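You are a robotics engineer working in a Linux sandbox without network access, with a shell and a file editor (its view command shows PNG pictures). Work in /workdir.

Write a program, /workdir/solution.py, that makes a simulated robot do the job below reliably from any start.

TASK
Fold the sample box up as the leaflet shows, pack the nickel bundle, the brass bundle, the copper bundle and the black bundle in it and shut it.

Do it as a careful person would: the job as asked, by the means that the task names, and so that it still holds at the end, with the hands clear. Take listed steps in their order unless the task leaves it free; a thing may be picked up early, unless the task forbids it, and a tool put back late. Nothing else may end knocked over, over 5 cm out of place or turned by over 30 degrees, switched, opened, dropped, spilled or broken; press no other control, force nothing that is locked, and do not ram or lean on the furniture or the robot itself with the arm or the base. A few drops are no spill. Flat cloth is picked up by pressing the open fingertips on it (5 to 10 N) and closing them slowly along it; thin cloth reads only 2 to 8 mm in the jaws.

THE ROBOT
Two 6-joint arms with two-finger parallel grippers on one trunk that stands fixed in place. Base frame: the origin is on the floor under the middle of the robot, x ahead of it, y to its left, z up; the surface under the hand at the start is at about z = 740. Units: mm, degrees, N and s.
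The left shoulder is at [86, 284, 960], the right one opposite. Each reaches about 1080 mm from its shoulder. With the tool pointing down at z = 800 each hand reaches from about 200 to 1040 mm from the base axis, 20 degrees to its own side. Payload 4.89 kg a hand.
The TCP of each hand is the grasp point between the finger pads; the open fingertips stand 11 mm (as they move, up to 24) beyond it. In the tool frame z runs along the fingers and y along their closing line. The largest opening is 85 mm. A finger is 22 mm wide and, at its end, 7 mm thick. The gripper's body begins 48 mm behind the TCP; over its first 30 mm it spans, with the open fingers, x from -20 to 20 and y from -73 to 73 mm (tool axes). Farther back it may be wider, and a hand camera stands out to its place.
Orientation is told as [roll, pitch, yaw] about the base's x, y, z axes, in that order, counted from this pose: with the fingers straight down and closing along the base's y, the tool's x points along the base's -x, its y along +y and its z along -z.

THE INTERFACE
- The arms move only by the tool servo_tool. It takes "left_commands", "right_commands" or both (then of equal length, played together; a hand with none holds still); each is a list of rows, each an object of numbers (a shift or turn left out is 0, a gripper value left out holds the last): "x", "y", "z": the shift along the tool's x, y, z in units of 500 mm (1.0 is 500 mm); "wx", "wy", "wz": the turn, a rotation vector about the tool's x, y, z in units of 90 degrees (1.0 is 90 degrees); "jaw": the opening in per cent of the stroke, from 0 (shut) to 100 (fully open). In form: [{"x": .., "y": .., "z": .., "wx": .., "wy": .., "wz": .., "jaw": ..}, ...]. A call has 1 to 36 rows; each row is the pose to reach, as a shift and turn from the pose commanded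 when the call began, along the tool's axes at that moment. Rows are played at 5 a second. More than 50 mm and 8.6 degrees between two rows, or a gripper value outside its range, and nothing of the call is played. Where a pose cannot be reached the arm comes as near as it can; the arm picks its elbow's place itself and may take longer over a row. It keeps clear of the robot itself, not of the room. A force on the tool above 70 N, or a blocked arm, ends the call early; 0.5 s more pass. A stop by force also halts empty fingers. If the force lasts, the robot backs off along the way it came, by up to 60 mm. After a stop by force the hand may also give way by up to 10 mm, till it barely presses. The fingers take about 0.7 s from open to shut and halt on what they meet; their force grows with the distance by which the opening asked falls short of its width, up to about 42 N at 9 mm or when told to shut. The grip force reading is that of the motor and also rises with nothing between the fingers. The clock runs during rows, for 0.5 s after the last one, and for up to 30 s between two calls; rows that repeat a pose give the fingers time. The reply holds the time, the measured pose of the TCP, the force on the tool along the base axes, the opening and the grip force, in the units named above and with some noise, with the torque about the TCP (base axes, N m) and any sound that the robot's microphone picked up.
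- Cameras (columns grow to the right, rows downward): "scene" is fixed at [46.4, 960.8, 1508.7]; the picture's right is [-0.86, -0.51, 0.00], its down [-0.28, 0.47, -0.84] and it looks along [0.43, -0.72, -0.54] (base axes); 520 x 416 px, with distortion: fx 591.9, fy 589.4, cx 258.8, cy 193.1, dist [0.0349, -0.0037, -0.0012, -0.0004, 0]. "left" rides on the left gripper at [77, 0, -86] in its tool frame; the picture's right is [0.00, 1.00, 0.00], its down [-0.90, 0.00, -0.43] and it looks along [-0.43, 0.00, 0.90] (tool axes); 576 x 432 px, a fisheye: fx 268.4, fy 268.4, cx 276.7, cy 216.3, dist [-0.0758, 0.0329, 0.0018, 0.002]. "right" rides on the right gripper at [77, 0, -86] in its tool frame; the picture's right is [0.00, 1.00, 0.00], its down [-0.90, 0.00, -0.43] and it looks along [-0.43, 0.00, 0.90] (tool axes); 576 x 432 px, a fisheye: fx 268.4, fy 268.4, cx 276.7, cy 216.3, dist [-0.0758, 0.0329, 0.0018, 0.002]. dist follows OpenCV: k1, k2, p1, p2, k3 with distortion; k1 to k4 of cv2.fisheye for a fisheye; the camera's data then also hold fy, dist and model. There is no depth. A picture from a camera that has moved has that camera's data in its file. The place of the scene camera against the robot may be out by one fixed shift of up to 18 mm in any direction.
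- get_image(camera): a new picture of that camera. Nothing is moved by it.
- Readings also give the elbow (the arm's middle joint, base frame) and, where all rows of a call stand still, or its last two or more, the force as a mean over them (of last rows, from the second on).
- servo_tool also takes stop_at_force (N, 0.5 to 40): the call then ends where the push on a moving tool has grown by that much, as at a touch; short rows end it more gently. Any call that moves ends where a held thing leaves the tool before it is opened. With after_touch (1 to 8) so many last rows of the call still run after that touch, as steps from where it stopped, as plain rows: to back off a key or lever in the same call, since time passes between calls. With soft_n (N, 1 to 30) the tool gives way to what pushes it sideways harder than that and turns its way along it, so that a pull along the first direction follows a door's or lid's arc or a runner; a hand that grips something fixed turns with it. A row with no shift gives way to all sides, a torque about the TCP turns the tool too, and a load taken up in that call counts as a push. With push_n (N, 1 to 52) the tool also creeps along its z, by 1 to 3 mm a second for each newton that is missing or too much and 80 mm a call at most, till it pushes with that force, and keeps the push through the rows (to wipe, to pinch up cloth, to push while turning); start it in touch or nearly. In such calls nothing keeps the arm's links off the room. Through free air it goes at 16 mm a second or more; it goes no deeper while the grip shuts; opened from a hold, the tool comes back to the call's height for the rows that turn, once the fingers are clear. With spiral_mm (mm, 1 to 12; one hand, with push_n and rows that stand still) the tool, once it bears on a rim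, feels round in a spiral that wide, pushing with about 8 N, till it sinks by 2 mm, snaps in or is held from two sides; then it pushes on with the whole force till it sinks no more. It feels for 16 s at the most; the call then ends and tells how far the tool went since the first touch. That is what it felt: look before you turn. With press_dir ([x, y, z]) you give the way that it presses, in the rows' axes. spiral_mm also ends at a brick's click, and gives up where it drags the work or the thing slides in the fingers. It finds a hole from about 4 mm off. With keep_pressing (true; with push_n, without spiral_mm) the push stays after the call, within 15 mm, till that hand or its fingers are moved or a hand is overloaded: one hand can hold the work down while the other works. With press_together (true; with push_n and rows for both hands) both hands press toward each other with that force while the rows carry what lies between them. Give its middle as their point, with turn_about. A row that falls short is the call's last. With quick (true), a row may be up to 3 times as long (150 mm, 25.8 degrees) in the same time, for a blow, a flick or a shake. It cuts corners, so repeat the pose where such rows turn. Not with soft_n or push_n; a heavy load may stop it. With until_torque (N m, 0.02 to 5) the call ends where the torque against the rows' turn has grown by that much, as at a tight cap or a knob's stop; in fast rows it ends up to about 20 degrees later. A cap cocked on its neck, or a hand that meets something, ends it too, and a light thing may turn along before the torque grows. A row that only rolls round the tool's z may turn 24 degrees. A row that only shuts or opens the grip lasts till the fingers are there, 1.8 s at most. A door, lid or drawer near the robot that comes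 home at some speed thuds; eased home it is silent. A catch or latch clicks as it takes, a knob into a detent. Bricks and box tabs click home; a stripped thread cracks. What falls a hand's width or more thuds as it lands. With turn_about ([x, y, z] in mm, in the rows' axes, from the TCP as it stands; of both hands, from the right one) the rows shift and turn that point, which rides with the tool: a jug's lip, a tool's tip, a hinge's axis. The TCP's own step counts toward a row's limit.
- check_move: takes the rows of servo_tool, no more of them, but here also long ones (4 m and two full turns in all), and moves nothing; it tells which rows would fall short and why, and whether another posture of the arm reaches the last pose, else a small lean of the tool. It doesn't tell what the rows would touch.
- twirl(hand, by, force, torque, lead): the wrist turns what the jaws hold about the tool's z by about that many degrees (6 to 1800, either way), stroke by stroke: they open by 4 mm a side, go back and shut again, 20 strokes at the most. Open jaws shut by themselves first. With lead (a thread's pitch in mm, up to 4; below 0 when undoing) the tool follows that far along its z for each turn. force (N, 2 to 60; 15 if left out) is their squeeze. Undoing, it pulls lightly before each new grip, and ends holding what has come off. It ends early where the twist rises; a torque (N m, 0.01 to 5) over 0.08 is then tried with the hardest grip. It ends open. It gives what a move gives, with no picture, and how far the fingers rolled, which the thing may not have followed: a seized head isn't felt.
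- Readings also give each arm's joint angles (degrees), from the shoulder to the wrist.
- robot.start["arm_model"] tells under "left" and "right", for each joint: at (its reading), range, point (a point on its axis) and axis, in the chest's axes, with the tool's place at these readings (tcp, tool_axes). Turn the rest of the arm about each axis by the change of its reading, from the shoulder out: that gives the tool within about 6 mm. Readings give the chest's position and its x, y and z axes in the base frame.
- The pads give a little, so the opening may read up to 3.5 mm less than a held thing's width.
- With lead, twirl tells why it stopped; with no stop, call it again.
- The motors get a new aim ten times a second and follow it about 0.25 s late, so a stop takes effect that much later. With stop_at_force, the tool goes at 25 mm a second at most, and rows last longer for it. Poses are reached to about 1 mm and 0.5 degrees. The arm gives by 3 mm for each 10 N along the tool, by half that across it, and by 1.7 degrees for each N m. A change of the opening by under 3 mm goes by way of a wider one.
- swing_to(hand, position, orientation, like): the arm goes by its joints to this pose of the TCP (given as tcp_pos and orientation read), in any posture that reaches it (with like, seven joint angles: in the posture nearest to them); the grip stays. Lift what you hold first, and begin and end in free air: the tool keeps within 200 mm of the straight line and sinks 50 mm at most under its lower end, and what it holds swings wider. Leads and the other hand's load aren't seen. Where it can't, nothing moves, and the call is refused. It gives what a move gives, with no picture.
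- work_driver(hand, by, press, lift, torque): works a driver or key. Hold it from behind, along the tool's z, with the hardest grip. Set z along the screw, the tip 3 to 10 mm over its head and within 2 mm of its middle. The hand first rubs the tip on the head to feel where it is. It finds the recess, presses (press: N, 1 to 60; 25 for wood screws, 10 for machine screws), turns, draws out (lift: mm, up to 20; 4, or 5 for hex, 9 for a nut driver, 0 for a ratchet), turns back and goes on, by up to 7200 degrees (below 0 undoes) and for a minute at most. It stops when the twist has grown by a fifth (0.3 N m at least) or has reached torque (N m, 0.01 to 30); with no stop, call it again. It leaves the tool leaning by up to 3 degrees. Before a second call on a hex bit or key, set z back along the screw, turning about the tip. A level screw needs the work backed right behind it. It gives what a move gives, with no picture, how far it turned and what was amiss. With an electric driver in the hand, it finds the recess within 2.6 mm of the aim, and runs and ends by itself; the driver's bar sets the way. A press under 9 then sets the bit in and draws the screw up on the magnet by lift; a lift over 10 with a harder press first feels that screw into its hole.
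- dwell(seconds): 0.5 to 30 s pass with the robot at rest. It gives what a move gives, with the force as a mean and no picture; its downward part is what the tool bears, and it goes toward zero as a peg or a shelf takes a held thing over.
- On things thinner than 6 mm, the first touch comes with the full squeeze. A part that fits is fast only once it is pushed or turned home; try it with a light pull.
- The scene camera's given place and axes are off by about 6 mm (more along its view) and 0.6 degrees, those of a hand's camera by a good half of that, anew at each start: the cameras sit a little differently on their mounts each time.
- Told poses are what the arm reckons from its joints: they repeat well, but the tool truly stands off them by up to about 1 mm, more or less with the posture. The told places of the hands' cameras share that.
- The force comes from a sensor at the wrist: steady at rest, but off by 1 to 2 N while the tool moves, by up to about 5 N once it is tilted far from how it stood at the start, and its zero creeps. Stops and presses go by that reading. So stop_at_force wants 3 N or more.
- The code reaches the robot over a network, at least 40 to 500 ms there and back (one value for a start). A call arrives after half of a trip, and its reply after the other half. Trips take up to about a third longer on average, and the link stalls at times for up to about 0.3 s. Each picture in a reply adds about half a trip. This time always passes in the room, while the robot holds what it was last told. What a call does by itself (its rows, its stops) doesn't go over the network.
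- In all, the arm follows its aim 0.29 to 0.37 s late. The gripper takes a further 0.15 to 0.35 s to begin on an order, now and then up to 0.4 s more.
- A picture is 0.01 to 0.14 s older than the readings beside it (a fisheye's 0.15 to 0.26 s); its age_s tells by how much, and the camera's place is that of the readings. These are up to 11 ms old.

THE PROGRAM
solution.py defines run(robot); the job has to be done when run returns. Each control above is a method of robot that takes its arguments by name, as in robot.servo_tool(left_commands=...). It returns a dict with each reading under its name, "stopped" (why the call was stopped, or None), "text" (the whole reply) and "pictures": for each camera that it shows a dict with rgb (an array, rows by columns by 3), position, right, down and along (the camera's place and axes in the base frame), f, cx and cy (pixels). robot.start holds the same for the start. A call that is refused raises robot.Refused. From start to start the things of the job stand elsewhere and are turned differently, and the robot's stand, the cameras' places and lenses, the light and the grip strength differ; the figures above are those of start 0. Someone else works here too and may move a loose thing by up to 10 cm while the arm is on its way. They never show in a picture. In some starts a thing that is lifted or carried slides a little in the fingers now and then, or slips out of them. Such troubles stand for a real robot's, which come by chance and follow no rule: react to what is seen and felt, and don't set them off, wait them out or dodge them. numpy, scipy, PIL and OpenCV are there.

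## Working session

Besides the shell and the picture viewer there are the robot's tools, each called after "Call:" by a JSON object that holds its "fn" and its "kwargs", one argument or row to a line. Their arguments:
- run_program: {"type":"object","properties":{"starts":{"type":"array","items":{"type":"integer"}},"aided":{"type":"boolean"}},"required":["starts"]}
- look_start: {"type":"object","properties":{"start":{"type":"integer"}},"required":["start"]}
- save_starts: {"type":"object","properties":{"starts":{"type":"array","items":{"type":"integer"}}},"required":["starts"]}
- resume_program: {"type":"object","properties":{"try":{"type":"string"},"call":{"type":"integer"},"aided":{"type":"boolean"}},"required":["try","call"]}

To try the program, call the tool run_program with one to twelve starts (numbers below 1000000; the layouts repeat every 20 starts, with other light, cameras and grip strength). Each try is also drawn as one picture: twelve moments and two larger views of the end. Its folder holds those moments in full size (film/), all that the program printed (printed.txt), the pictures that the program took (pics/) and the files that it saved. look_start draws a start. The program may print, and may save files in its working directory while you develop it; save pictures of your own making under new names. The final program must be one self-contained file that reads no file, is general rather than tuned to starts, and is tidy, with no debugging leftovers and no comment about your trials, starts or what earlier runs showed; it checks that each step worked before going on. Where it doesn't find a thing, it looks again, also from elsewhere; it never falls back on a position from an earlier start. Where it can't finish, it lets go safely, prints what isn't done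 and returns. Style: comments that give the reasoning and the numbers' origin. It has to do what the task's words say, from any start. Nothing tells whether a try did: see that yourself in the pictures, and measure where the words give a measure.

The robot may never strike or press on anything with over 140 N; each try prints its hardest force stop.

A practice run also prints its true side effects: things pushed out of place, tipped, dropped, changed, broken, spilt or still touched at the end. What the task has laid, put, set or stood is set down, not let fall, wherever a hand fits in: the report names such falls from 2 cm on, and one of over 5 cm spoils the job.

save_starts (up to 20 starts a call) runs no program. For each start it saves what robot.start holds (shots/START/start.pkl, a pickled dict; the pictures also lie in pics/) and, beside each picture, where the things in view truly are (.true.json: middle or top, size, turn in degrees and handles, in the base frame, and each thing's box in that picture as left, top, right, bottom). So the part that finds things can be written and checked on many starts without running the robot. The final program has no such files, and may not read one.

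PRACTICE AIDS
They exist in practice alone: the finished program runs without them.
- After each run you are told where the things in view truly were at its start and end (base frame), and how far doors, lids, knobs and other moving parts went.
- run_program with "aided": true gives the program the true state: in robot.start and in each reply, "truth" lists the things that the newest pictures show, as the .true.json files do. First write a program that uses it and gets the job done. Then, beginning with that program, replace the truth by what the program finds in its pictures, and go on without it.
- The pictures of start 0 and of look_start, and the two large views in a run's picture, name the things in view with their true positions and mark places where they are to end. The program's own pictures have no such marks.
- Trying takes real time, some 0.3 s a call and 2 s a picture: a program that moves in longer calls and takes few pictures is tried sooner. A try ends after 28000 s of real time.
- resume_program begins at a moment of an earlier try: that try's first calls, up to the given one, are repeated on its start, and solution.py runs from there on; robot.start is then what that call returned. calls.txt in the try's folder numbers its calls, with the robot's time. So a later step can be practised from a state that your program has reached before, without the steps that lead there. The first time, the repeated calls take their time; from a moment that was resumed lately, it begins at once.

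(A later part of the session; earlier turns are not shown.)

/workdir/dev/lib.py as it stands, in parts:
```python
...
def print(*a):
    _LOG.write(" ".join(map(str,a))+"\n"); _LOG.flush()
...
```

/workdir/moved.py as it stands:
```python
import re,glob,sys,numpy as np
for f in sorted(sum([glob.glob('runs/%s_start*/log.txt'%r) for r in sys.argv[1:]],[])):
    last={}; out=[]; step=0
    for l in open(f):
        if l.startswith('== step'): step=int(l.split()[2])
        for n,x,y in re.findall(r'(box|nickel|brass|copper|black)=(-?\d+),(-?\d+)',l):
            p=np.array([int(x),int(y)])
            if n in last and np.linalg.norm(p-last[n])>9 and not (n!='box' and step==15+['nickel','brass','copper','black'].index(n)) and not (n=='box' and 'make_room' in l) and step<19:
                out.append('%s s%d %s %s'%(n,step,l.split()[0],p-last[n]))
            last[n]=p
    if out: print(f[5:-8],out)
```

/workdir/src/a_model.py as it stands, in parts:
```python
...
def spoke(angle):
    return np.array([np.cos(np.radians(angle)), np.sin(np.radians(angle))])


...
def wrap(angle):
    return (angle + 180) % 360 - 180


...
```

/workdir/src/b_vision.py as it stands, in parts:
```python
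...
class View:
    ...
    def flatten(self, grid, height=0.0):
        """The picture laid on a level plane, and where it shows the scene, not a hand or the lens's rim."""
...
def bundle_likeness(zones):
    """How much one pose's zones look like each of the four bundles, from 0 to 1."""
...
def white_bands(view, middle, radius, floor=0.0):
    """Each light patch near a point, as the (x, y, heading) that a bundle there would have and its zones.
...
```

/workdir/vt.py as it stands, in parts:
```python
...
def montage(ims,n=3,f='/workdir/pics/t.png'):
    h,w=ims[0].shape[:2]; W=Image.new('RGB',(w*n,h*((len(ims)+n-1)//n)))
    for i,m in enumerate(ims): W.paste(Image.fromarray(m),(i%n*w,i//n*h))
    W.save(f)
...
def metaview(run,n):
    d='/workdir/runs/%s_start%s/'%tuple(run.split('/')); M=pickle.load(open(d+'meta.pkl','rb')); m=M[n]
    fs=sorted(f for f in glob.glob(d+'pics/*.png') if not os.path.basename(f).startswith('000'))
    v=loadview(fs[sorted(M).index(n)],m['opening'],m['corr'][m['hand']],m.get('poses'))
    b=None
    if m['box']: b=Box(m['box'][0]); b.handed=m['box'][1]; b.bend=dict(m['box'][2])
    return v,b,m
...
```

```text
truly, at the start (base frame, mm): sample box middle [463.0, 38.0, 741.0], turned -174.0 degrees; nickel bundle middle [704.0, 108.0, 749.0], turned -179.0 degrees; sample box inside top [464.0, 36.0, 743.0], turned -174.0 degrees; brass bundle middle [687.0, -34.0, 749.0], turned -136.0 degrees; copper bundle middle [636.0, -275.0, 749.0], turned -148.0 degrees; black bundle middle [665.0, -164.0, 749.0], turned -178.0 degrees; sample box left lid wing middle [569.0, -131.0, 741.0], turned to 0.0 degrees (shut 90.0, open 0.0); box leaflet middle [865.0, -107.0, 873.0], turned -86.0 degrees; sample box lid flap middle [489.0,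 -218.0, 741.0], turned to 0.0 degrees (shut 90.0, open 0.0); sample box left front ear middle [552.0, 140.0, 741.0], turned to -0.0 degrees (shut 90.0, open 0.0); sample box lid middle [481.0, -138.0, 741.0], turned to -0.0 degrees (shut 90.0, open 0.0); sample box wall top middle [452.0, 153.0, 741.0], turned to -0.0 degrees (shut 90.0, open 0.0); sample box front wall middle [454.0, 128.0, 741.0], turned to -0.0 degrees (shut 90.0, open 0.0); sample box inner wall middle [449.0, 177.0, 741.0], turned to 0.0 degrees (shut 90.0, open 0.0); sample box left back ear middle [570.0, -42.0, 741.0], turned to 0.0 degrees (shut 90.0, open 0.0); sample box left side middle [561.0, 48.0, 741.0], turned to 0.0 degrees (shut 90.0, open 0.0)
truly, at the end (base frame, mm): sample box middle [472.0, 39.0, 741.0], turned -173.0 degrees; nickel bundle middle [522.0, 46.0, 752.0], turned -172.0 degrees; sample box inside top [472.0, 38.0, 743.0], turned -173.0 degrees; brass bundle middle [489.0, 42.0, 752.0], turned -174.0 degrees; copper bundle middle [636.0, -275.0, 749.0], turned -148.0 degrees; black bundle middle [665.0, -164.0, 749.0], turned -178.0 degrees; sample box lid flap middle [490.0, -125.0, 895.0], turned to 51.5 degrees (shut 90.0, open 0.0); sample box left lid wing middle [555.0, -75.0, 836.0], turned to 96.5 degrees (shut 90.0, open 0.0); sample box lid middle [487.0, -95.0, 825.0], turned to 10.7 degrees (shut 90.0, open 0.0); yellow cloth middle [482.0, -592.0, 756.0], its own corners [[497.0, -432.0, 741.0], [476.0, -516.0, 741.0], [385.0, -706.0, 741.0], [559.0, -598.0, 741.0]], 36% lying open; sample box right lid wing middle [416.0, -91.0, 836.0], turned to 97.8 degrees (shut 90.0, open 0.0); box leaflet middle [865.0, -107.0, 873.0], turned -86.0 degrees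; sample box left back ear middle [532.0, -21.0, 763.0], turned to 87.4 degrees (shut 90.0, open 0.0); sample box back wall middle [481.0, -44.0, 757.0], turned to 45.4 degrees (shut 90.0, open 0.0); sample box right back ear middle [427.0, -32.0, 763.0], turned to 90.1 degrees (shut 90.0, open 0.0); green tray middle [760.0, -510.0, 755.0], turned -90.0 degrees
truly, parts that move: sample box left lid wing turns from 90 (shut) to 0 (open) degrees: 0 at the start, 0 to 164.6 on the way, 96.5 at the end; sample box lid flap turns from 90 (shut) to 0 (open) degrees: 0 at the start, 0 to 98.4 on the way, 51.5 at the end; sample box left front ear turns from 90 (shut) to 0 (open) degrees: -0 at the start, -0.8 to 153.5 on the way, 89.5 at the end; sample box lid turns from 90 (shut) to 0 (open) degrees: -0 at the start, -2.2 to 25.3 on the way, 10.7 at the end; sample box wall top turns from 90 (shut) to 0 (open) degrees: -0 at the start, -0 to 80.7 on the way, 78.5 at the end; sample box front wall turns from 90 (shut) to 0 (open) degrees: -0 at the start, -0.1 to 90.7 on the way, 89.4 at the end; sample box inner wall turns from 90 (shut) to 0 (open) degrees: 0 at the start, 0 to 148.3 on the way, 100.4 at the end; sample box left back ear turns from 90 (shut) to 0 (open) degrees: 0 at the start, -0.8 to 152.6 on the way, 87.4 at the end

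start 28: the program ran to its end; ended at 892 s after 345 calls; force stops 0; side effects: none; picture: runs/037_start28/film.png
truly, at the start (base frame, mm): sample box middle [397.0, 156.0, 741.0], turned -171.0 degrees; nickel bundle middle [610.0, 283.0, 749.0], turned 72.0 degrees; sample box inside top [397.0, 155.0, 743.0], turned -171.0 degrees; brass bundle middle [592.0, 197.0, 749.0], turned 24.0 degrees; copper bundle middle [584.0, -35.0, 749.0], turned -34.0 degrees; black bundle middle [565.0, -181.0, 749.0], turned -125.0 degrees; sample box left front ear middle [479.0, 263.0, 741.0], turned to -0.0 degrees (shut 90.0, open 0.0); sample box inner wall middle [375.0, 295.0, 741.0], turned to 0.0 degrees (shut 90.0, open 0.0); sample box wall top middle [379.0, 270.0, 741.0], turned to -0.0 degrees (shut 90.0, open 0.0); sample box front wall middle [383.0, 246.0, 741.0], turned to -0.0 degrees (shut 90.0, open 0.0); sample box left side middle [494.0, 172.0, 741.0], turned to 0.0 degrees (shut 90.0, open 0.0); sample box right front ear middle [286.0, 233.0, 741.0], turned to -0.0 degrees (shut 90.0, open 0.0); sample box left lid wing middle [512.0, -7.0, 741.0], turned to 0.0 degrees (shut 90.0, open 0.0); sample box left back ear middle [508.0, 83.0, 741.0], turned to 0.0 degrees (shut 90.0, open 0.0); box leaflet middle [805.0, 112.0, 873.0], turned -90.0 degrees; sample box lid flap middle [437.0, -98.0, 741.0], turned to 0.0 degrees (shut 90.0, open 0.0)
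truly, at the end (base frame, mm): sample box middle [424.0, 146.0, 741.0], turned 174.0 degrees; nickel bundle middle [610.0, 283.0, 749.0], turned 72.0 degrees; sample box inside top [424.0, 144.0, 743.0], turned 174.0 degrees; brass bundle middle [592.0, 197.0, 749.0], turned 24.0 degrees; copper bundle middle [584.0, -35.0, 749.0], turned -34.0 degrees; black bundle middle [565.0, -181.0, 749.0], turned -125.0 degrees; sample box wall top middle [431.0, 211.0, 785.0], turned to 77.7 degrees (shut 90.0, open 0.0); sample box left side middle [500.0, 137.0, 763.0], turned to 88.8 degrees (shut 90.0, open 0.0); sample box front wall middle [432.0, 214.0, 763.0], turned to 89.5 degrees (shut 90.0, open 0.0); sample box inner wall middle [431.0, 207.0, 765.0], turned to 101.1 degrees (shut 90.0, open 0.0); box leaflet middle [805.0, 112.0, 873.0], turned -90.0 degrees; yellow cloth middle [432.0, -442.0, 756.0], its own corners [[447.0, -282.0, 741.0], [426.0, -366.0, 741.0], [335.0, -556.0, 741.0], [509.0, -448.0, 741.0]], 36% lying open; sample box left back ear middle [469.0, 74.0, 763.0], turned to 88.6 degrees (shut 90.0, open 0.0); sample box left lid wing middle [480.0, 14.0, 836.0], turned to 96.1 degrees (shut 90.0, open 0.0); sample box right side middle [347.0, 154.0, 763.0], turned to 88.9 degrees (shut 90.0, open 0.0); sample box back wall middle [415.0, 62.0, 757.0], turned to 45.4 degrees (shut 90.0, open 0.0)
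truly, parts that move: sample box left front ear turns from 90 (shut) to 0 (open) degrees: -0 at the start, -0.6 to 152.9 on the way, 89.5 at the end; sample box inner wall turns from 90 (shut) to 0 (open) degrees: 0 at the start, 0 to 143.3 on the way, 101.1 at the end; sample box wall top turns from 90 (shut) to 0 (open) degrees: -0 at the start, -0 to 80 on the way, 77.7 at the end; sample box front wall turns from 90 (shut) to 0 (open) degrees: -0 at the start, -0.1 to 90.7 on the way, 89.5 at the end; sample box left side turns from 90 (shut) to 0 (open) degrees: 0 at the start, 0 to 134.5 on the way, 88.8 at the end; sample box right front ear turns from 90 (shut) to 0 (open) degrees: -0 at the start, -0.6 to 154.7 on the way, 89.5 at the end; sample box left lid wing turns from 90 (shut) to 0 (open) degrees: 0 at the start, 0 to 163.7 on the way, 96.1 at the end; sample box left back ear turns from 90 (shut) to 0 (open) degrees: 0 at the start, -0.6 to 154.3 on the way, 88.6 at the end

start 29: the program ran to its end; ended at 834 s after 310 calls; force stops 0; side effects: none; picture: runs/037_start29/film.png
truly, at the start (base frame, mm): sample box middle [453.0, 95.0, 741.0], turned -160.0 degrees; nickel bundle middle [663.0, 274.0, 749.0], turned -50.0 degrees; sample box inside top [454.0, 94.0, 743.0], turned -160.0 degrees; brass bundle middle [707.0, 31.0, 749.0], turned 83.0 degrees; copper bundle middle [667.0, -75.0, 749.0], turned -170.0 degrees; black bundle middle [633.0, -191.0, 749.0], turned -36.0 degrees; sample box lid flap middle [542.0, -146.0, 741.0], turned to 0.0 degrees (shut 90.0, open 0.0); sample box lid middle [514.0, -70.0, 741.0], turned to 0.0 degrees (shut 90.0, open 0.0); sample box left front ear middle [514.0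, 216.0, 741.0], turned to -0.0 degrees (shut 90.0, open 0.0); sample box left lid wing middle [598.0, -43.0, 741.0], turned to 0.0 degrees (shut 90.0, open 0.0); sample box right lid wing middle [432.0, -103.0, 741.0], turned to 0.0 degrees (shut 90.0, open 0.0); sample box left side middle [546.0, 129.0, 741.0], turned to 0.0 degrees (shut 90.0, open 0.0); sample box back wall middle [485.0, 10.0, 741.0], turned to -0.0 degrees (shut 90.0, open 0.0); sample box left back ear middle [576.0, 44.0, 741.0], turned to 0.0 degrees (shut 90.0, open 0.0); sample box right back ear middle [393.0, -23.0, 741.0], turned to 0.0 degrees (shut 90.0, open 0.0); box leaflet middle [885.0, 35.0, 873.0], turned -86.0 degrees
truly, at the end (base frame, mm): sample box middle [460.0, 97.0, 741.0], turned -167.0 degrees; nickel bundle middle [513.0, 107.0, 752.0], turned -165.0 degrees; sample box inside top [460.0, 95.0, 743.0], turned -167.0 degrees; brass bundle middle [484.0, 102.0, 752.0], turned 14.0 degrees; copper bundle middle [409.0, 86.0, 752.0], turned -166.0 degrees; black bundle middle [446.0, 94.0, 752.0], turned -167.0 degrees; yellow cloth middle [482.0, -492.0, 756.0], its own corners [[497.0, -332.0, 741.0], [476.0, -416.0, 741.0], [385.0, -606.0, 741.0], [559.0, -498.0, 741.0]], 36% lying open; sample box wall top middle [445.0, 161.0, 785.0], turned to 77.4 degrees (shut 90.0, open 0.0); sample box front wall middle [444.0, 164.0, 763.0], turned to 89.5 degrees (shut 90.0, open 0.0)
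truly, parts that move: sample box lid flap turns from 90 (shut) to 0 (open) degrees: 0 at the start, 0 to 106.2 on the way, 85.8 at the end; sample box lid turns from 90 (shut) to 0 (open) degrees: 0 at the start, -0.2 to 93.7 on the way, 93.7 at the end; sample box left front ear turns from 90 (shut) to 0 (open) degrees: -0 at the start, -2.6 to 153 on the way, 89.6 at the end; sample box left lid wing turns from 90 (shut) to 0 (open) degrees: 0 at the start, 0 to 163.7 on the way, 96.4 at the end; sample box right lid wing turns from 90 (shut) to 0 (open) degrees: 0 at the start, 0 to 162.3 on the way, 95.5 at the end; sample box left side turns from 90 (shut) to 0 (open) degrees: 0 at the start, 0 to 135.7 on the way, 89.4 at the end; sample box back wall turns from 90 (shut) to 0 (open) degrees: -0 at the start, -0.9 to 90.6 on the way, 88.3 at the end; sample box left back ear turns from 90 (shut) to 0 (open) degrees: 0 at the start, -2.6 to 153.8 on the way, 89.4 at the end

start 31: the program ran to its end; ended at 810 s after 319 calls; force stops 0; side effects: none; picture: runs/037_start31/film.png
truly, at the start (base frame, mm): sample box middle [336.0, 80.0, 741.0], turned -175.0 degrees; nickel bundle middle [538.0, 266.0, 749.0], turned 164.0 degrees; sample box inside top [336.0, 78.0, 743.0], turned -175.0 degrees; brass bundle middle [577.0, 124.0, 749.0], turned 112.0 degrees; copper bundle middle [522.0, -17.0, 749.0], turned -43.0 degrees; black bundle middle [545.0, -126.0, 749.0], turned -115.0 degrees; box leaflet middle [770.0, 1.0, 873.0], turned -79.0 degrees; sample box left lid wing middle [439.0, -91.0, 741.0], turned to 0.0 degrees (shut 90.0, open 0.0); sample box left back ear middle [441.0, -1.0, 741.0], turned to 0.0 degrees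 (shut 90.0, open 0.0); sample box lid flap middle [358.0, -176.0, 741.0], turned to 0.0 degrees (shut 90.0, open 0.0); sample box lid middle [351.0, -96.0, 741.0], turned to -0.0 degrees (shut 90.0, open 0.0); sample box left side middle [434.0, 88.0, 741.0], turned to 0.0 degrees (shut 90.0, open 0.0); sample box back wall middle [344.0, -10.0, 741.0], turned to -0.0 degrees (shut 90.0, open 0.0); green tray middle [660.0, -410.0, 755.0], turned -90.0 degrees; sample box right lid wing middle [263.0, -106.0, 741.0], turned to 0.0 degrees (shut 90.0, open 0.0); sample box left front ear middle [425.0, 181.0, 741.0], turned to -0.0 degrees (shut 90.0, open 0.0)
truly, at the end (base frame, mm): sample box middle [351.0, 66.0, 741.0], turned 178.0 degrees; nickel bundle middle [403.0, 65.0, 752.0], turned 179.0 degrees; sample box inside top [351.0, 64.0, 743.0], turned 178.0 degrees; brass bundle middle [370.0, 67.0, 752.0], turned 1.0 degrees; copper bundle middle [304.0, 67.0, 752.0], turned 176.0 degrees; black bundle middle [337.0, 67.0, 752.0], turned 178.0 degrees; yellow cloth middle [382.0, -492.0, 756.0], its own corners [[398.0, -332.0, 741.0], [376.0, -416.0, 741.0], [285.0, -606.0, 741.0], [460.0, -498.0, 741.0]], 36% lying open; green tray middle [660.0, -410.0, 755.0], turned -90.0 degrees
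truly, parts that move: sample box left lid wing turns from 90 (shut) to 0 (open) degrees: 0 at the start, 0 to 163.7 on the way, 96.2 at the end; sample box left back ear turns from 90 (shut) to 0 (open) degrees: 0 at the start, -1.2 to 153.3 on the way, 89.5 at the end; sample box lid flap turns from 90 (shut) to 0 (open) degrees: 0 at the start, 0 to 105.5 on the way, 87.2 at the end; sample box lid turns from 90 (shut) to 0 (open) degrees: -0 at the start, -2.7 to 92.8 on the way, 92.8 at the end; sample box left side turns from 90 (shut) to 0 (open) degrees: 0 at the start, 0 to 134.9 on the way, 89.3 at the end; sample box back wall turns from 90 (shut) to 0 (open) degrees: -0 at the start, -0.7 to 90.6 on the way, 89.2 at the end; sample box right lid wing turns from 90 (shut) to 0 (open) degrees: 0 at the start, 0 to 164.9 on the way, 97 at the end; sample box left front ear turns from 90 (shut) to 0 (open) degrees: -0 at the start, -1.3 to 152.4 on the way, 89.5 at the end

start 32: the program ran to its end; ended at 950 s after 352 calls; force stops 0; side effects: none; picture: runs/037_start32/film.png
truly, at the start (base frame, mm): sample box middle [398.0, -57.0, 741.0], turned 158.0 degrees; nickel bundle middle [514.0, 191.0, 749.0], turned -156.0 degrees; sample box inside top [398.0, -59.0, 743.0], turned 158.0 degrees; brass bundle middle [639.0, 70.0, 749.0], turned 176.0 degrees; copper bundle middle [664.0, -49.0, 749.0], turned -65.0 degrees; black bundle middle [618.0, -213.0, 749.0], turned 66.0 degrees; sample box left back ear middle [454.0, -178.0, 741.0], turned to 0.0 degrees (shut 90.0, open 0.0); sample box left lid wing middle [411.0, -256.0, 741.0], turned to 0.0 degrees (shut 90.0, open 0.0); sample box left side middle [489.0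, -95.0, 741.0], turned to 0.0 degrees (shut 90.0, open 0.0); sample box inner wall middle [452.0, 72.0, 741.0], turned to 0.0 degrees (shut 90.0, open 0.0); sample box back wall middle [364.0, -141.0, 741.0], turned to -0.0 degrees (shut 90.0, open 0.0); sample box wall top middle [442.0, 50.0, 741.0], turned to -0.0 degrees (shut 90.0, open 0.0); sample box lid middle [331.0, -220.0, 741.0], turned to -0.0 degrees (shut 90.0, open 0.0); sample box left front ear middle [524.0, -9.0, 741.0], turned to -0.0 degrees (shut 90.0, open 0.0); sample box front wall middle [433.0, 27.0, 741.0], turned to -0.0 degrees (shut 90.0, open 0.0); sample box lid flap middle [300.0, -295.0, 741.0], turned to 0.0 degrees (shut 90.0, open 0.0)
truly, at the end (base frame, mm): sample box middle [431.0, -30.0, 741.0], turned 174.0 degrees; nickel bundle middle [476.0, -34.0, 752.0], turned 174.0 degrees; sample box inside top [430.0, -31.0, 743.0], turned 174.0 degrees; brass bundle middle [455.0, -31.0, 752.0], turned 175.0 degrees; copper bundle middle [381.0, -24.0, 752.0], turned 174.0 degrees; black bundle middle [418.0, -26.0, 752.0], turned -6.0 degrees; yellow cloth middle [432.0, -592.0, 756.0], its own corners [[447.0, -432.0, 741.0], [426.0, -516.0, 741.0], [335.0, -706.0, 741.0], [509.0, -598.0, 741.0]], 36% lying open; sample box lid flap middle [414.0, -195.0, 894.0], turned to 52.8 degrees (shut 90.0, open 0.0); sample box lid middle [417.0, -165.0, 825.0], turned to 10.1 degrees (shut 90.0, open 0.0); sample box left lid wing middle [488.0, -160.0, 836.0], turned to 95.3 degrees (shut 90.0, open 0.0); sample box right lid wing middle [348.0, -146.0, 836.0], turned to 96.9 degrees (shut 90.0, open 0.0); green tray middle [710.0, -510.0, 755.0], turned -90.0 degrees
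truly, parts that move: sample box left back ear turns from 90 (shut) to 0 (open) degrees: 0 at the start, -0.1 to 153.9 on the way, 88.8 at the end; sample box left lid wing turns from 90 (shut) to 0 (open) degrees: 0 at the start, 0 to 161.9 on the way, 95.3 at the end; sample box left side turns from 90 (shut) to 0 (open) degrees: 0 at the start, 0 to 134.1 on the way, 88.5 at the end; sample box inner wall turns from 90 (shut) to 0 (open) degrees: 0 at the start, 0 to 142.5 on the way, 99.2 at the end; sample box back wall turns from 90 (shut) to 0 (open) degrees: -0 at the start, -1 to 46 on the way, 45.5 at the end; sample box wall top turns from 90 (shut) to 0 (open) degrees: -0 at the start, -0 to 82.1 on the way, 79.7 at the end; sample box lid turns from 90 (shut) to 0 (open) degrees: -0 at the start, -0.2 to 24.4 on the way, 10.1 at the end; sample box left front ear turns from 90 (shut) to 0 (open) degrees: -0 at the start, -0.1 to 150.9 on the way, 89.5 at the end

start 33: the program ran to its end; ended at 869 s after 359 calls; force stops 0; side effects: none; picture: runs/037_start33/film.png
truly, at the start (base frame, mm): sample box middle [446.0, -1.0, 741.0], turned 153.0 degrees; nickel bundle middle [673.0, 295.0, 749.0], turned 77.0 degrees; sample box inside top [445.0, -3.0, 743.0], turned 153.0 degrees; brass bundle middle [676.0, 54.0, 749.0], turned 164.0 degrees; copper bundle middle [646.0, -51.0, 749.0], turned -164.0 degrees; black bundle middle [590.0, -180.0, 749.0], turned -20.0 degrees; green tray middle [760.0, -410.0, 755.0], turned -90.0 degrees; sample box left back ear middle [492.0, -126.0, 741.0], turned to 0.0 degrees (shut 90.0, open 0.0); sample box left lid wing middle [443.0, -201.0, 741.0], turned to 0.0 degrees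 (shut 90.0, open 0.0); sample box left side middle [533.0, -46.0, 741.0], turned to -0.0 degrees (shut 90.0, open 0.0); box leaflet middle [856.0, -3.0, 873.0], turned -86.0 degrees; yellow cloth middle [482.0, -492.0, 756.0], its own corners [[497.0, -332.0, 741.0], [476.0, -416.0, 741.0], [385.0, -606.0, 741.0], [559.0, -498.0, 741.0]], 36% lying open; sample box inner wall middle [510.0, 124.0, 741.0], turned to 0.0 degrees (shut 90.0, open 0.0); sample box lid middle [366.0, -158.0, 741.0], turned to 0.0 degrees (shut 90.0, open 0.0); sample box left front ear middle [575.0, 37.0, 741.0], turned to -0.0 degrees (shut 90.0, open 0.0); sample box back wall middle [405.0, -82.0, 741.0], turned to -0.0 degrees (shut 90.0, open 0.0)
truly, at the end (base frame, mm): sample box middle [447.0, -5.0, 741.0], turned 167.0 degrees; nickel bundle middle [501.0, -15.0, 752.0], turned -9.0 degrees; sample box inside top [446.0, -7.0, 743.0], turned 167.0 degrees; brass bundle middle [467.0, -9.0, 752.0], turned 168.0 degrees; copper bundle middle [402.0, 6.0, 752.0], turned 165.0 degrees; black bundle middle [434.0, -2.0, 752.0], turned 167.0 degrees; yellow cloth middle [482.0, -492.0, 756.0], its own corners [[497.0, -332.0, 741.0], [476.0, -416.0, 741.0], [385.0, -606.0, 741.0], [559.0, -498.0, 741.0]], 36% lying open
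truly, parts that move: sample box left back ear turns from 90 (shut) to 0 (open) degrees: 0 at the start, -1.5 to 151.7 on the way, 89.5 at the end; sample box left lid wing turns from 90 (shut) to 0 (open) degrees: 0 at the start, 0 to 164.5 on the way, 96.7 at the end; sample box left side turns from 90 (shut) to 0 (open) degrees: -0 at the start, -0 to 135 on the way, 89.4 at the end; sample box inner wall turns from 90 (shut) to 0 (open) degrees: 0 at the start, 0 to 144.2 on the way, 96.7 at the end; sample box lid turns from 90 (shut) to 0 (open) degrees: 0 at the start, -0.2 to 93.1 on the way, 93.1 at the end; sample box left front ear turns from 90 (shut) to 0 (open) degrees: -0 at the start, -1.5 to 153.1 on the way, 89.5 at the end; sample box back wall turns from 90 (shut) to 0 (open) degrees: -0 at the start, -0.9 to 90.6 on the way, 89.1 at the end; sample box wall top turns from 90 (shut) to 0 (open) degrees: 0 at the start, 0 to 84.8 on the way, 82.3 at the end

start 35: the program ran to its end; ended at 740 s after 318 calls; force stops 0; side effects: none; picture: runs/037_start35/film.png
truly, at the start (base frame, mm): sample box middle [365.0, -40.0, 741.0], turned 157.0 degrees; nickel bundle middle [596.0, 188.0, 749.0], turned -13.0 degrees; sample box inside top [364.0, -42.0, 743.0], turned 157.0 degrees; brass bundle middle [565.0, 80.0, 749.0], turned 87.0 degrees; copper bundle middle [619.0, 1.0, 749.0], turned -18.0 degrees; black bundle middle [540.0, -181.0, 749.0], turned 23.0 degrees; box leaflet middle [780.0, -44.0, 873.0], turned -85.0 degrees; sample box left back ear middle [420.0, -161.0, 741.0], turned to 0.0 degrees (shut 90.0, open 0.0); sample box left side middle [455.0, -79.0, 741.0], turned to 0.0 degrees (shut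 90.0, open 0.0); sample box left lid wing middle [376.0, -239.0, 741.0], turned to 0.0 degrees (shut 90.0, open 0.0); sample box left front ear middle [492.0, 7.0, 741.0], turned to -0.0 degrees (shut 90.0, open 0.0); green tray middle [660.0, -460.0, 755.0], turned -90.0 degrees; sample box back wall middle [329.0, -123.0, 741.0], turned to -0.0 degrees (shut 90.0, open 0.0); sample box lid middle [296.0, -202.0, 741.0], turned to 0.0 degrees (shut 90.0, open 0.0); sample box front wall middle [401.0, 43.0, 741.0], turned to -0.0 degrees (shut 90.0, open 0.0); sample box wall top middle [411.0, 66.0, 741.0], turned to 0.0 degrees (shut 90.0, open 0.0)
truly, at the end (base frame, mm): sample box middle [401.0, 13.0, 741.0], turned 170.0 degrees; nickel bundle middle [596.0, 188.0, 749.0], turned -13.0 degrees; sample box inside top [400.0, 11.0, 743.0], turned 170.0 degrees; brass bundle middle [565.0, 80.0, 749.0], turned 87.0 degrees; copper bundle middle [619.0, 1.0, 749.0], turned -18.0 degrees; black bundle middle [540.0, -181.0, 749.0], turned 23.0 degrees; sample box wall top middle [412.0, 78.0, 785.0], turned to 82.8 degrees (shut 90.0, open 0.0); sample box inner wall middle [412.0, 74.0, 764.0], turned to 96.2 degrees (shut 90.0, open 0.0); sample box front wall middle [413.0, 81.0, 763.0], turned to 89.4 degrees (shut 90.0, open 0.0); sample box lid flap middle [356.0, -234.0, 755.0], turned to 51.7 degrees (shut 90.0, open 0.0); sample box right side middle [325.0, 27.0, 763.0], turned to 89.2 degrees (shut 90.0, open 0.0); sample box left side middle [476.0, -1.0, 763.0], turned to 88.7 degrees (shut 90.0, open 0.0); sample box left lid wing middle [438.0, -176.0, 757.0], turned to 96.1 degrees (shut 90.0, open 0.0); sample box right back ear middle [337.0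, -43.0, 763.0], turned to 89.1 degrees (shut 90.0, open 0.0); sample box left back ear middle [440.0, -64.0, 763.0], turned to 83.9 degrees (shut 90.0, open 0.0); sample box lid middle [369.0, -160.0, 742.0], turned to -0.0 degrees (shut 90.0, open 0.0)
truly, parts that move: sample box left back ear turns from 90 (shut) to 0 (open) degrees: 0 at the start, -0.6 to 147.3 on the way, 83.9 at the end; sample box left side turns from 90 (shut) to 0 (open) degrees: 0 at the start, 0 to 134.5 on the way, 88.7 at the end; sample box left lid wing turns from 90 (shut) to 0 (open) degrees: 0 at the start, 0 to 163.9 on the way, 96.1 at the end; sample box left front ear turns from 90 (shut) to 0 (open) degrees: -0 at the start, -0.6 to 155.5 on the way, 89.5 at the end; sample box back wall turns from 90 (shut) to 0 (open) degrees: -0 at the start, -0.9 to 0.3 on the way, 0 at the end; sample box lid turns from 90 (shut) to 0 (open) degrees: 0 at the start, -0.2 to 0.2 on the way, -0 at the end; sample box front wall turns from 90 (shut) to 0 (open) degrees: -0 at the start, -0.1 to 90.7 on the way, 89.4 at the end; sample box wall top turns from 90 (shut) to 0 (open) degrees: 0 at the start, 0 to 85.1 on the way, 82.8 at the end

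start 36: the program ran to its end; ended at 654 s after 290 calls; force stops 0; side effects: none; picture: runs/037_start36/film.png
truly, at the start (base frame, mm): sample box middle [411.0, 92.0, 741.0], turned 160.0 degrees; nickel bundle middle [607.0, 133.0, 749.0], turned 121.0 degrees; sample box inside top [410.0, 91.0, 743.0], turned 160.0 degrees; brass bundle middle [584.0, -4.0, 749.0], turned -162.0 degrees; copper bundle middle [596.0, -103.0, 749.0], turned 77.0 degrees; black bundle middle [565.0, -206.0, 749.0], turned -170.0 degrees; sample box left lid wing middle [431.0, -106.0, 741.0], turned to 0.0 degrees (shut 90.0, open 0.0); sample box lid flap middle [321.0, -149.0, 741.0], turned to 0.0 degrees (shut 90.0, open 0.0); sample box left back ear middle [471.0, -26.0, 741.0], turned to 0.0 degrees (shut 90.0, open 0.0); sample box lid middle [350.0, -73.0, 741.0], turned to 0.0 degrees (shut 90.0, open 0.0); sample box inner wall middle [460.0, 224.0, 741.0], turned to 0.0 degrees (shut 90.0, open 0.0); sample box left front ear middle [535.0, 145.0, 741.0], turned to -0.0 degrees (shut 90.0, open 0.0); box leaflet middle [776.0, -54.0, 873.0], turned -91.0 degrees; sample box wall top middle [451.0, 201.0, 741.0], turned to -0.0 degrees (shut 90.0, open 0.0); sample box front wall middle [443.0, 177.0, 741.0], turned to -0.0 degrees (shut 90.0, open 0.0); sample box back wall middle [379.0, 7.0, 741.0], turned to -0.0 degrees (shut 90.0, open 0.0)
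truly, at the end (base frame, mm): sample box middle [405.0, 94.0, 741.0], turned 168.0 degrees; nickel bundle middle [607.0, 133.0, 749.0], turned 121.0 degrees; sample box inside top [405.0, 92.0, 743.0], turned 168.0 degrees; brass bundle middle [584.0, -4.0, 749.0], turned -162.0 degrees; copper bundle middle [596.0, -103.0, 749.0], turned 77.0 degrees; black bundle middle [565.0, -206.0, 749.0], turned -170.0 degrees; sample box wall top middle [419.0, 158.0, 785.0], turned to 77.7 degrees (shut 90.0, open 0.0); sample box inner wall middle [418.0, 155.0, 765.0], turned to 101.1 degrees (shut 90.0, open 0.0); sample box front wall middle [420.0, 162.0, 763.0], turned to 89.5 degrees (shut 90.0, open 0.0); sample box lid flap middle [354.0, -152.0, 755.0], turned to 52.6 degrees (shut 90.0, open 0.0); sample box right side middle [330.0, 109.0, 763.0], turned to 88.9 degrees (shut 90.0, open 0.0); sample box left side middle [481.0, 78.0, 763.0], turned to 88.4 degrees (shut 90.0, open 0.0); sample box left lid wing middle [438.0, -96.0, 758.0], turned to 94.7 degrees (shut 90.0, open 0.0); sample box right back ear middle [340.0, 39.0, 763.0], turned to 86.5 degrees (shut 90.0, open 0.0); sample box left back ear middle [443.0, 17.0, 764.0], turned to 86.2 degrees (shut 90.0, open 0.0); sample box lid middle [370.0, -79.0, 742.0], turned to -0.0 degrees (shut 90.0, open 0.0)
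truly, parts that move: sample box left lid wing turns from 90 (shut) to 0 (open) degrees: 0 at the start, 0 to 161.8 on the way, 94.7 at the end; sample box lid flap turns from 90 (shut) to 0 (open) degrees: 0 at the start, 0 to 101.1 on the way, 52.6 at the end; sample box left back ear turns from 90 (shut) to 0 (open) degrees: 0 at the start, -0.8 to 151.7 on the way, 86.2 at the end; sample box lid turns from 90 (shut) to 0 (open) degrees: 0 at the start, -0.2 to 0.2 on the way, -0 at the end; sample box inner wall turns from 90 (shut) to 0 (open) degrees: 0 at the start, 0 to 144.3 on the way, 101.1 at the end; sample box left front ear turns from 90 (shut) to 0 (open) degrees: -0 at the start, -0.8 to 154.6 on the way, 89.5 at the end; sample box wall top turns from 90 (shut) to 0 (open) degrees: -0 at the start, -0 to 80 on the way, 77.7 at the end; sample box front wall turns from 90 (shut) to 0 (open) degrees: -0 at the start, -0.1 to 90.8 on the way, 89.5 at the end

start 39: the program ran to its end; ended at 716 s after 299 calls; force stops 0; side effects: none; picture: runs/037_start39/film.png
truly, at the start (base frame, mm): sample box middle [488.0, 83.0, 741.0], turned -164.0 degrees; nickel bundle middle [688.0, 46.0, 749.0], turned 140.0 degrees; sample box inside top [488.0, 82.0, 743.0], turned -164.0 degrees; brass bundle middle [680.0, -94.0, 749.0], turned -148.0 degrees; copper bundle middle [653.0, 228.0, 749.0], turned 4.0 degrees; black bundle middle [643.0, -199.0, 749.0], turned 112.0 degrees; sample box left front ear middle [557.0, 199.0, 741.0], turned to -0.0 degrees (shut 90.0, open 0.0); sample box lid flap middle [557.0, -164.0, 741.0], turned to 0.0 degrees (shut 90.0, open 0.0); sample box inner wall middle [450.0, 218.0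, 741.0], turned to 0.0 degrees (shut 90.0, open 0.0); sample box wall top middle [456.0, 195.0, 741.0], turned to -0.0 degrees (shut 90.0, open 0.0); sample box lid middle [535.0, -86.0, 741.0], turned to -0.0 degrees (shut 90.0, open 0.0); sample box left side middle [582.0, 110.0, 741.0], turned to 0.0 degrees (shut 90.0, open 0.0); sample box front wall middle [463.0, 171.0, 741.0], turned to -0.0 degrees (shut 90.0, open 0.0); sample box right lid wing middle [451.0, -113.0, 741.0], turned to 0.0 degrees (shut 90.0, open 0.0); sample box left lid wing middle [621.0, -65.0, 741.0], turned to 0.0 degrees (shut 90.0, open 0.0); sample box back wall middle [512.0, -4.0, 741.0], turned to -0.0 degrees (shut 90.0, open 0.0)
truly, at the end (base frame, mm): sample box middle [492.0, 91.0, 741.0], turned -174.0 degrees; nickel bundle middle [543.0, 99.0, 752.0], turned 10.0 degrees; sample box inside top [492.0, 89.0, 743.0], turned -174.0 degrees; brass bundle middle [513.0, 94.0, 752.0], turned -171.0 degrees; copper bundle middle [446.0, 86.0, 752.0], turned 4.0 degrees; black bundle middle [479.0, 91.0, 752.0], turned 6.0 degrees; yellow cloth middle [482.0, -542.0, 756.0], its own corners [[497.0, -382.0, 741.0], [476.0, -466.0, 741.0], [385.0, -656.0, 741.0], [559.0, -548.0, 741.0]], 36% lying open
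truly, parts that move: sample box left front ear turns from 90 (shut) to 0 (open) degrees: -0 at the start, -0.5 to 151.5 on the way, 89.6 at the end; sample box lid flap turns from 90 (shut) to 0 (open) degrees: 0 at the start, 0 to 113.7 on the way, 87.7 at the end; sample box inner wall turns from 90 (shut) to 0 (open) degrees: 0 at the start, 0 to 146.8 on the way, 101.6 at the end; sample box wall top turns from 90 (shut) to 0 (open) degrees: -0 at the start, -0 to 80 on the way, 77.2 at the end; sample box lid turns from 90 (shut) to 0 (open) degrees: -0 at the start, -2.7 to 92.4 on the way, 92.4 at the end; sample box left side turns from 90 (shut) to 0 (open) degrees: 0 at the start, 0 to 134.4 on the way, 89.3 at the end; sample box front wall turns from 90 (shut) to 0 (open) degrees: -0 at the start, -0.1 to 90.7 on the way, 89.5 at the end; sample box right lid wing turns from 90 (shut) to 0 (open) degrees: 0 at the start, 0 to 165.3 on the way, 97 at the end
```

```bash
cd /workdir; ./S 037 | grep -v "move \[" | cut -c1-150 | uniq -c | cut -c6-; python moved.py 037
```

```text
 1 --- runs/037_start18
 1 20: == DONE [938s/1747]
 1 20: == end {'FRW': 89, 'WT': 80, 'IW': 99, 'BW': 89, 'LID': 93, 'FLAP': 86, 'NS': 89, 'NFE': 90, 'NBE': 89, 'NW': 97, 'FS': 89, 'FFE': 90, 'FBE': 89, 
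 1 --- runs/037_start23
 4 15: !! HITCH the nickel bundle is not to be seen
 1 15: !! FAILED pack the nickel bundle Hitch('the nickel bundle is not to be seen') 
 1 15: == end {'FRW': 89, 'WT': 82, 'IW': 97, 'BW': 46, 'LID': 10, 'FLAP': 54, 'NS': 89, 'NFE': 90, 'NBE': 89, 'NW': 97, 'FS': 89, 'FFE': 90, 'FBE': 88, 
 1 --- runs/037_start24
 4 14: !! HITCH the right hand cannot reach where it has to go
 1 14: !! FAILED raise the back wall Hitch('the right hand cannot reach where it has to go') 
 1 14: == end {'FRW': 89, 'WT': 82, 'IW': 97, 'BW': 0, 'LID': 0, 'FLAP': 51, 'NS': 89, 'NFE': 90, 'NBE': 89, 'NW': 96, 'FS': 89, 'FFE': 90, 'FBE': 86, 'F
 1 --- runs/037_start27
 1 15: !! HITCH the nickel bundle is not to be seen
 1 17: !! HITCH the left hand cannot reach where it has to go
 1 17: !! FAILED pack the copper bundle Hitch('the left hand cannot reach where it has to go') 
 1 17: == end {'FRW': 89, 'WT': 78, 'IW': 100, 'BW': 45, 'LID': 11, 'FLAP': 52, 'NS': 88, 'NFE': 90, 'NBE': 90, 'NW': 98, 'FS': 88, 'FFE': 90, 'FBE': 87,
 1 --- runs/037_start28
 4 15: !! HITCH the nickel bundle is not to be seen
 1 15: !! FAILED pack the nickel bundle Hitch('the nickel bundle is not to be seen') 
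 1 15: == end {'FRW': 90, 'WT': 78, 'IW': 101, 'BW': 45, 'LID': 10, 'FLAP': 52, 'NS': 89, 'NFE': 90, 'NBE': 89, 'NW': 97, 'FS': 89, 'FFE': 90, 'FBE': 89,
 1 --- runs/037_start29
 1 20: == DONE [834s/1616]
 1 20: == end {'FRW': 90, 'WT': 77, 'IW': 102, 'BW': 88, 'LID': 94, 'FLAP': 86, 'NS': 89, 'NFE': 90, 'NBE': 89, 'NW': 96, 'FS': 89, 'FFE': 90, 'FBE': 89,
 1 --- runs/037_start31
 1 20: == DONE [810s/1710]
 1 20: == end {'FRW': 90, 'WT': 78, 'IW': 101, 'BW': 89, 'LID': 93, 'FLAP': 87, 'NS': 89, 'NFE': 90, 'NBE': 90, 'NW': 97, 'FS': 89, 'FFE': 90, 'FBE': 90,
 1 --- runs/037_start32
 1 18: !! HITCH the black bundle does not lie in its row
 3 18: !! HITCH the black bundle is not to be seen
 1 18: !! FAILED pack the black bundle Hitch('the black bundle is not to be seen') 
 1 18: == end {'FRW': 89, 'WT': 80, 'IW': 99, 'BW': 46, 'LID': 10, 'FLAP': 53, 'NS': 89, 'NFE': 90, 'NBE': 89, 'NW': 97, 'FS': 88, 'FFE': 90, 'FBE': 89, 
 1 --- runs/037_start33
 1 9: !! HITCH the tabs did not click into their slots
 1 20: == DONE [869s/1715]
 1 20: == end {'FRW': 89, 'WT': 82, 'IW': 97, 'BW': 89, 'LID': 93, 'FLAP': 87, 'NS': 89, 'NFE': 90, 'NBE': 90, 'NW': 96, 'FS': 89, 'FFE': 90, 'FBE': 90, 
 1 --- runs/037_start35
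 1 9: !! HITCH the tabs did not click into their slots
 4 14: !! HITCH the right hand cannot reach where it has to go
 1 14: !! FAILED raise the back wall Hitch('the right hand cannot reach where it has to go') 
 1 14: == end {'FRW': 89, 'WT': 83, 'IW': 96, 'BW': 0, 'LID': 0, 'FLAP': 52, 'NS': 89, 'NFE': 90, 'NBE': 89, 'NW': 96, 'FS': 89, 'FFE': 90, 'FBE': 84, 'F
 1 --- runs/037_start36
 4 14: !! HITCH the right hand cannot reach where it has to go
 1 14: !! FAILED raise the back wall Hitch('the right hand cannot reach where it has to go') 
 1 14: == end {'FRW': 90, 'WT': 78, 'IW': 101, 'BW': 0, 'LID': 0, 'FLAP': 53, 'NS': 89, 'NFE': 90, 'NBE': 86, 'NW': 95, 'FS': 88, 'FFE': 90, 'FBE': 86, '
 1 --- runs/037_start39
 1 20: == DONE [716s/1428]
 1 20: == end {'FRW': 90, 'WT': 77, 'IW': 102, 'BW': 90, 'LID': 92, 'FLAP': 88, 'NS': 89, 'NFE': 90, 'NBE': 90, 'NW': 97, 'FS': 89, 'FFE': 90, 'FBE': 90,
037_start33 ['box s9 #153 [ -6 -11]']
037_start35 ['box s9 #151 [ -5 -12]']
```

```bash
cd /workdir; for s in 24 35 36; do W=210 ./P 037/$s 14 30 | grep -B2 -m1 HITCH; done; W=200 ./P 037/27 17 14; for s in 23 28 27; do W=170 ./P 037/$s 15 14 | grep -v "^#.*\(overview\|park\)"; done; W=150 ./P 037/32 18 20 | tail -12
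```

```text
  fit 0.90 [371.3 156.5 258.5] err(0.2,-2.5,0.5)
#230 511s raise_back_wall:1192  R(-49.2,255.9,102.6) F(1,1,1) j24.8 |   right hand OOR: row 16 (row 16: the arm would meet the robot's body; short by 12.0 mm and 7.0 degrees)
!! HITCH the right hand cannot reach where it has to go
  fit 0.89 [398.5  14.5 259.7] err(0.6,-0.4,-0.3)
#259 603s raise_back_wall:1192  R(-48.1,257.6,102.4) F(-1,0,0) j24.9 | box=400,14,y170  right hand OOR: row 16 (row 16: the arm would meet the robot's body; short by 10.0 mm and 6.0 degrees)
!! HITCH the right hand cannot reach where it has to go
  fit 0.92 [404.4  95.3 258.1] err(-1.1,-1.6,0.1)
#231 512s raise_back_wall:1192  R(-50.0,259.7,101.0) F(-0,1,0) j24.8 | box=404,94,y168  right hand OOR: row 29 (row 29: the arm would meet the robot's body; short by 7.0 mm and 4.0 degrees)
!! HITCH the right hand cannot reach where it has to go
== step 17 call 287 pack the copper bundle  [696s/1569]
#288 700s find:1235  F(-121.4,313.2,213.1) F(0,-1,0) j38.0 |   left hand OOR: row 11 (row 11: joint 3 at its end (1 is at the shoulder); short by 21.0 mm and 4.0 degrees)
!! HITCH the left hand cannot reach where it has to go
#289 701s withdraw:904  F(-121.4,313.0,216.6) F(1,-0,0) j58.0 |  
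#290 702s withdraw:905  F(-121.4,313.0,216.6) F(0,-0,0) j58.0 |  
#291 703s withdraw:905  R(157.5,545.8,266.6) F(-0,1,-1) |  
#292 704s overview:758  F(-120.9,311.8,225.9) F(1,0,-0) j58.0 R(157.5,545.9,266.6) F(0,0,-0) |   left hand OOR: row 1 (row 1: joint 3 at its end (1 is at the shoulder); short by 29.0 mm and 0.0 degree
#293 706s withdraw:904  F(-120.9,311.8,231.7) F(0,-0,-1) j78.0 |  
#294 707s withdraw:905  F(-120.9,311.8,231.7) F(0,-0,-1) j78.0 |  
#295 708s withdraw:905  R(157.5,545.9,266.6) F(0,1,-0) |  
#296 709s overview:758  F(-120.5,310.2,240.4) F(0,0,0) j78.0 R(157.5,545.8,266.6) F(0,1,0) |   left hand OOR: row 1 (row 1: joint 3 at its end (1 is at the shoulder); short by 20.0 mm and 0.0 degrees)
#297 710s withdraw:904  F(-120.5,310.1,243.0) F(0,0,-0) j84.8 |  
#298 711s withdraw:905  F(-120.5,310.1,243.0) F(1,0,-0) j84.8 |  
#299 712s withdraw:905  R(157.5,545.9,266.6) F(-0,1,0) |  
== step 15 call 224 pack the nickel bundle  [552s/1232]
#225 556s find:1235  F(-134.3,253.5,130.7) F(-0,0,1) j38.0 |  
#226 556s find:1236 LOOK |  
  bundles 
  fit 0.97 [350.4 -24.5  84.4] err(-1.4,-0.4,0.4)
  bundles  black err[1.1 0.  1.9] copper err[ 1.9 -1.3 -2.7] brass err[ 0.8 -2.2 -0.7] nickel err[ 1.9  0.2 -1. ]
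#231 576s find:1235  F(-136.8,252.1,131.1) F(-0,-0,1) j38.0 |  
#232 576s find:1236 LOOK |  
  bundles 
== step 15 call 241 pack the nickel bundle  [607s/1246]
#242 611s find:1235  F(-175.1,-157.5,131.2) F(-0,-0,0) j37.8 |  
#243 611s find:1236 LOOK |  
  bundles  brass err[ 1.6 -4.  -0. ]
  fit 0.66 [424.4 147.1 263.4] err(-0.2,-1.2,-0.6)
  fit 0.66 [424.4 147.1 263.4] err(-0.2,-1.2,-0.6)
  bundles  black err[-0.1 -0.1  1.4] brass err[ 1.4 -0.4 -0.2] copper err[1.  1.5 1.5] nickel err[ 4.1  1.1 -0.9]
#248 629s find:1235  F(-172.2,-158.6,132.2) F(0,0,0) j37.8 |  
#249 629s find:1236 LOOK |  
  bundles  brass err[ 1.3 -3.2  0.8]
== step 15 call 218 pack the nickel bundle  [529s/1245]
#219 534s find:1235  F(-242.1,-43.6,131.8) F(1,-1,0) j38.0 |  
#220 534s find:1236 LOOK |  
  bundles 
  fit 0.70 [471.9  40.6 276.9] err(-0.1,-1.6,-0.1)
  bundles  black err[ 0.   0.3 -2. ] copper err[ 2.5 -1.2  0.3] nickel err[ 3.4 -0.9  1. ] brass err[2.6 1.3 2.4]
#225 552s find:1235  F(-241.3,-37.4,131.7) F(1,-0,0) j38.0 |  
#226 552s find:1236 LOOK |  
  bundles 
#273 715s lay_in_row:1305  F(14.1,2.9,99.4) F(-0,0,-2) j17.6 | black=418,-27,841 
#274 715s glance:841 LOOK |  
  fit 0.98 [431.  -27.8 264.1] err(0.2,-2.2,0.1)
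#275 718s lay_in_row:1307  F(13.3,2.7,63.4) F(0,0,-1) j17.6 | black=419,-26,805 
#276 722s lower:1301  F(13.9,2.4,10.0) F(-0,1,-2) j17.3 | black=418,-26,752 STOP row 12 (left hand): the force on the tool changed by as much as was a
#277 724s lay_in_row:1315  F(13.8,2.5,10.5) F(-0,1,0) j22.0 | brass=455,-31,752 copper=381,-24,752 
#278 726s lay_in_row:1316  F(13.7,3.7,130.5) F(-0,-0,-1) j22.0 |  
#279 730s inspect:829  F(-86.3,-9.6,144.1) F(-0,0,-0) |  
#280 730s inspect:830 LOOK |  
  fit 0.96 [431.1 -28.3 264.1] err(0.1,-1.7,0.1)
  tray 52,0,-1 -45,0,0 14,-1,1
!! HITCH the black bundle does not lie in its row
```

```bash
cd /workdir; cat > t10.py <<'E'
from vt import *
ims=[]
for r,n in(('037/23',226),('037/28',243),('037/27',220),('037/32',280)):
    v,b,m=metaview(r,n); ims.append(v.picture['rgb'][:, 72:504])
    t=m['T']['nickel']; c=np.array(t['centre'][:2])
    class G:
        def points(s,z):
            a,b=np.meshgrid(np.arange(-108,108,.5),np.arange(-108,108,.5)); p=c+a[...,None]*spoke(t['yaw']+90)+b[...,None]*spoke(t['yaw']); return np.dstack([p,a*0+749])
        def draw(s,p): return 0
    x,s=v.flatten(G(),9); ims.append((x*(0.6+0.4*s[...,None])).astype(np.uint8))
    for p,z in white_bands(v,c,60):
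        print(r,p[:2]-c,wrap(2*(p[2]-t['yaw']-90))/2,bundle_likeness(z))
        if np.linalg.norm(p[:2]-c)<12 and n!=280: print(z[...,1].T)
montage(ims[::2]+ims[1::2],4)
E
python t10.py
```

```text
037/23 [ 2.14 -2.83] -0.7713589466537769 [0. 0. 0. 0.]
[[4.55 4.46 4.44 4.51 4.6 ]
 [4.36 4.8  5.31 4.56 4.56]
 [4.26 4.06 4.06 4.26 4.58]]
037/28 [ -3.55 -42.51] 50.51561850035762 [0. 0. 0. 0.]
037/28 [-40.25 -30.38] -52.83762883228799 [0. 0. 0. 0.]
037/28 [ 3.67 -0.62] -0.8794846873831261 [0. 0. 0. 0.]
[[4.41 4.34 4.31 4.33 4.4 ]
 [4.36 4.72 5.19 4.33 4.34]
 [4.23 3.8  3.71 3.82 4.39]]
037/27 [-0.24 -4.1 ] 1.0464754691958547 [0. 0. 0. 0.]
[[4.44 4.33 4.32 4.54 4.72]
 [4.53 4.95 5.4  4.72 4.68]
 [4.73 4.64 4.63 4.59 4.68]]
037/32 [0.   0.48] 1.0 [0.   0.01 0.   0.06]
```

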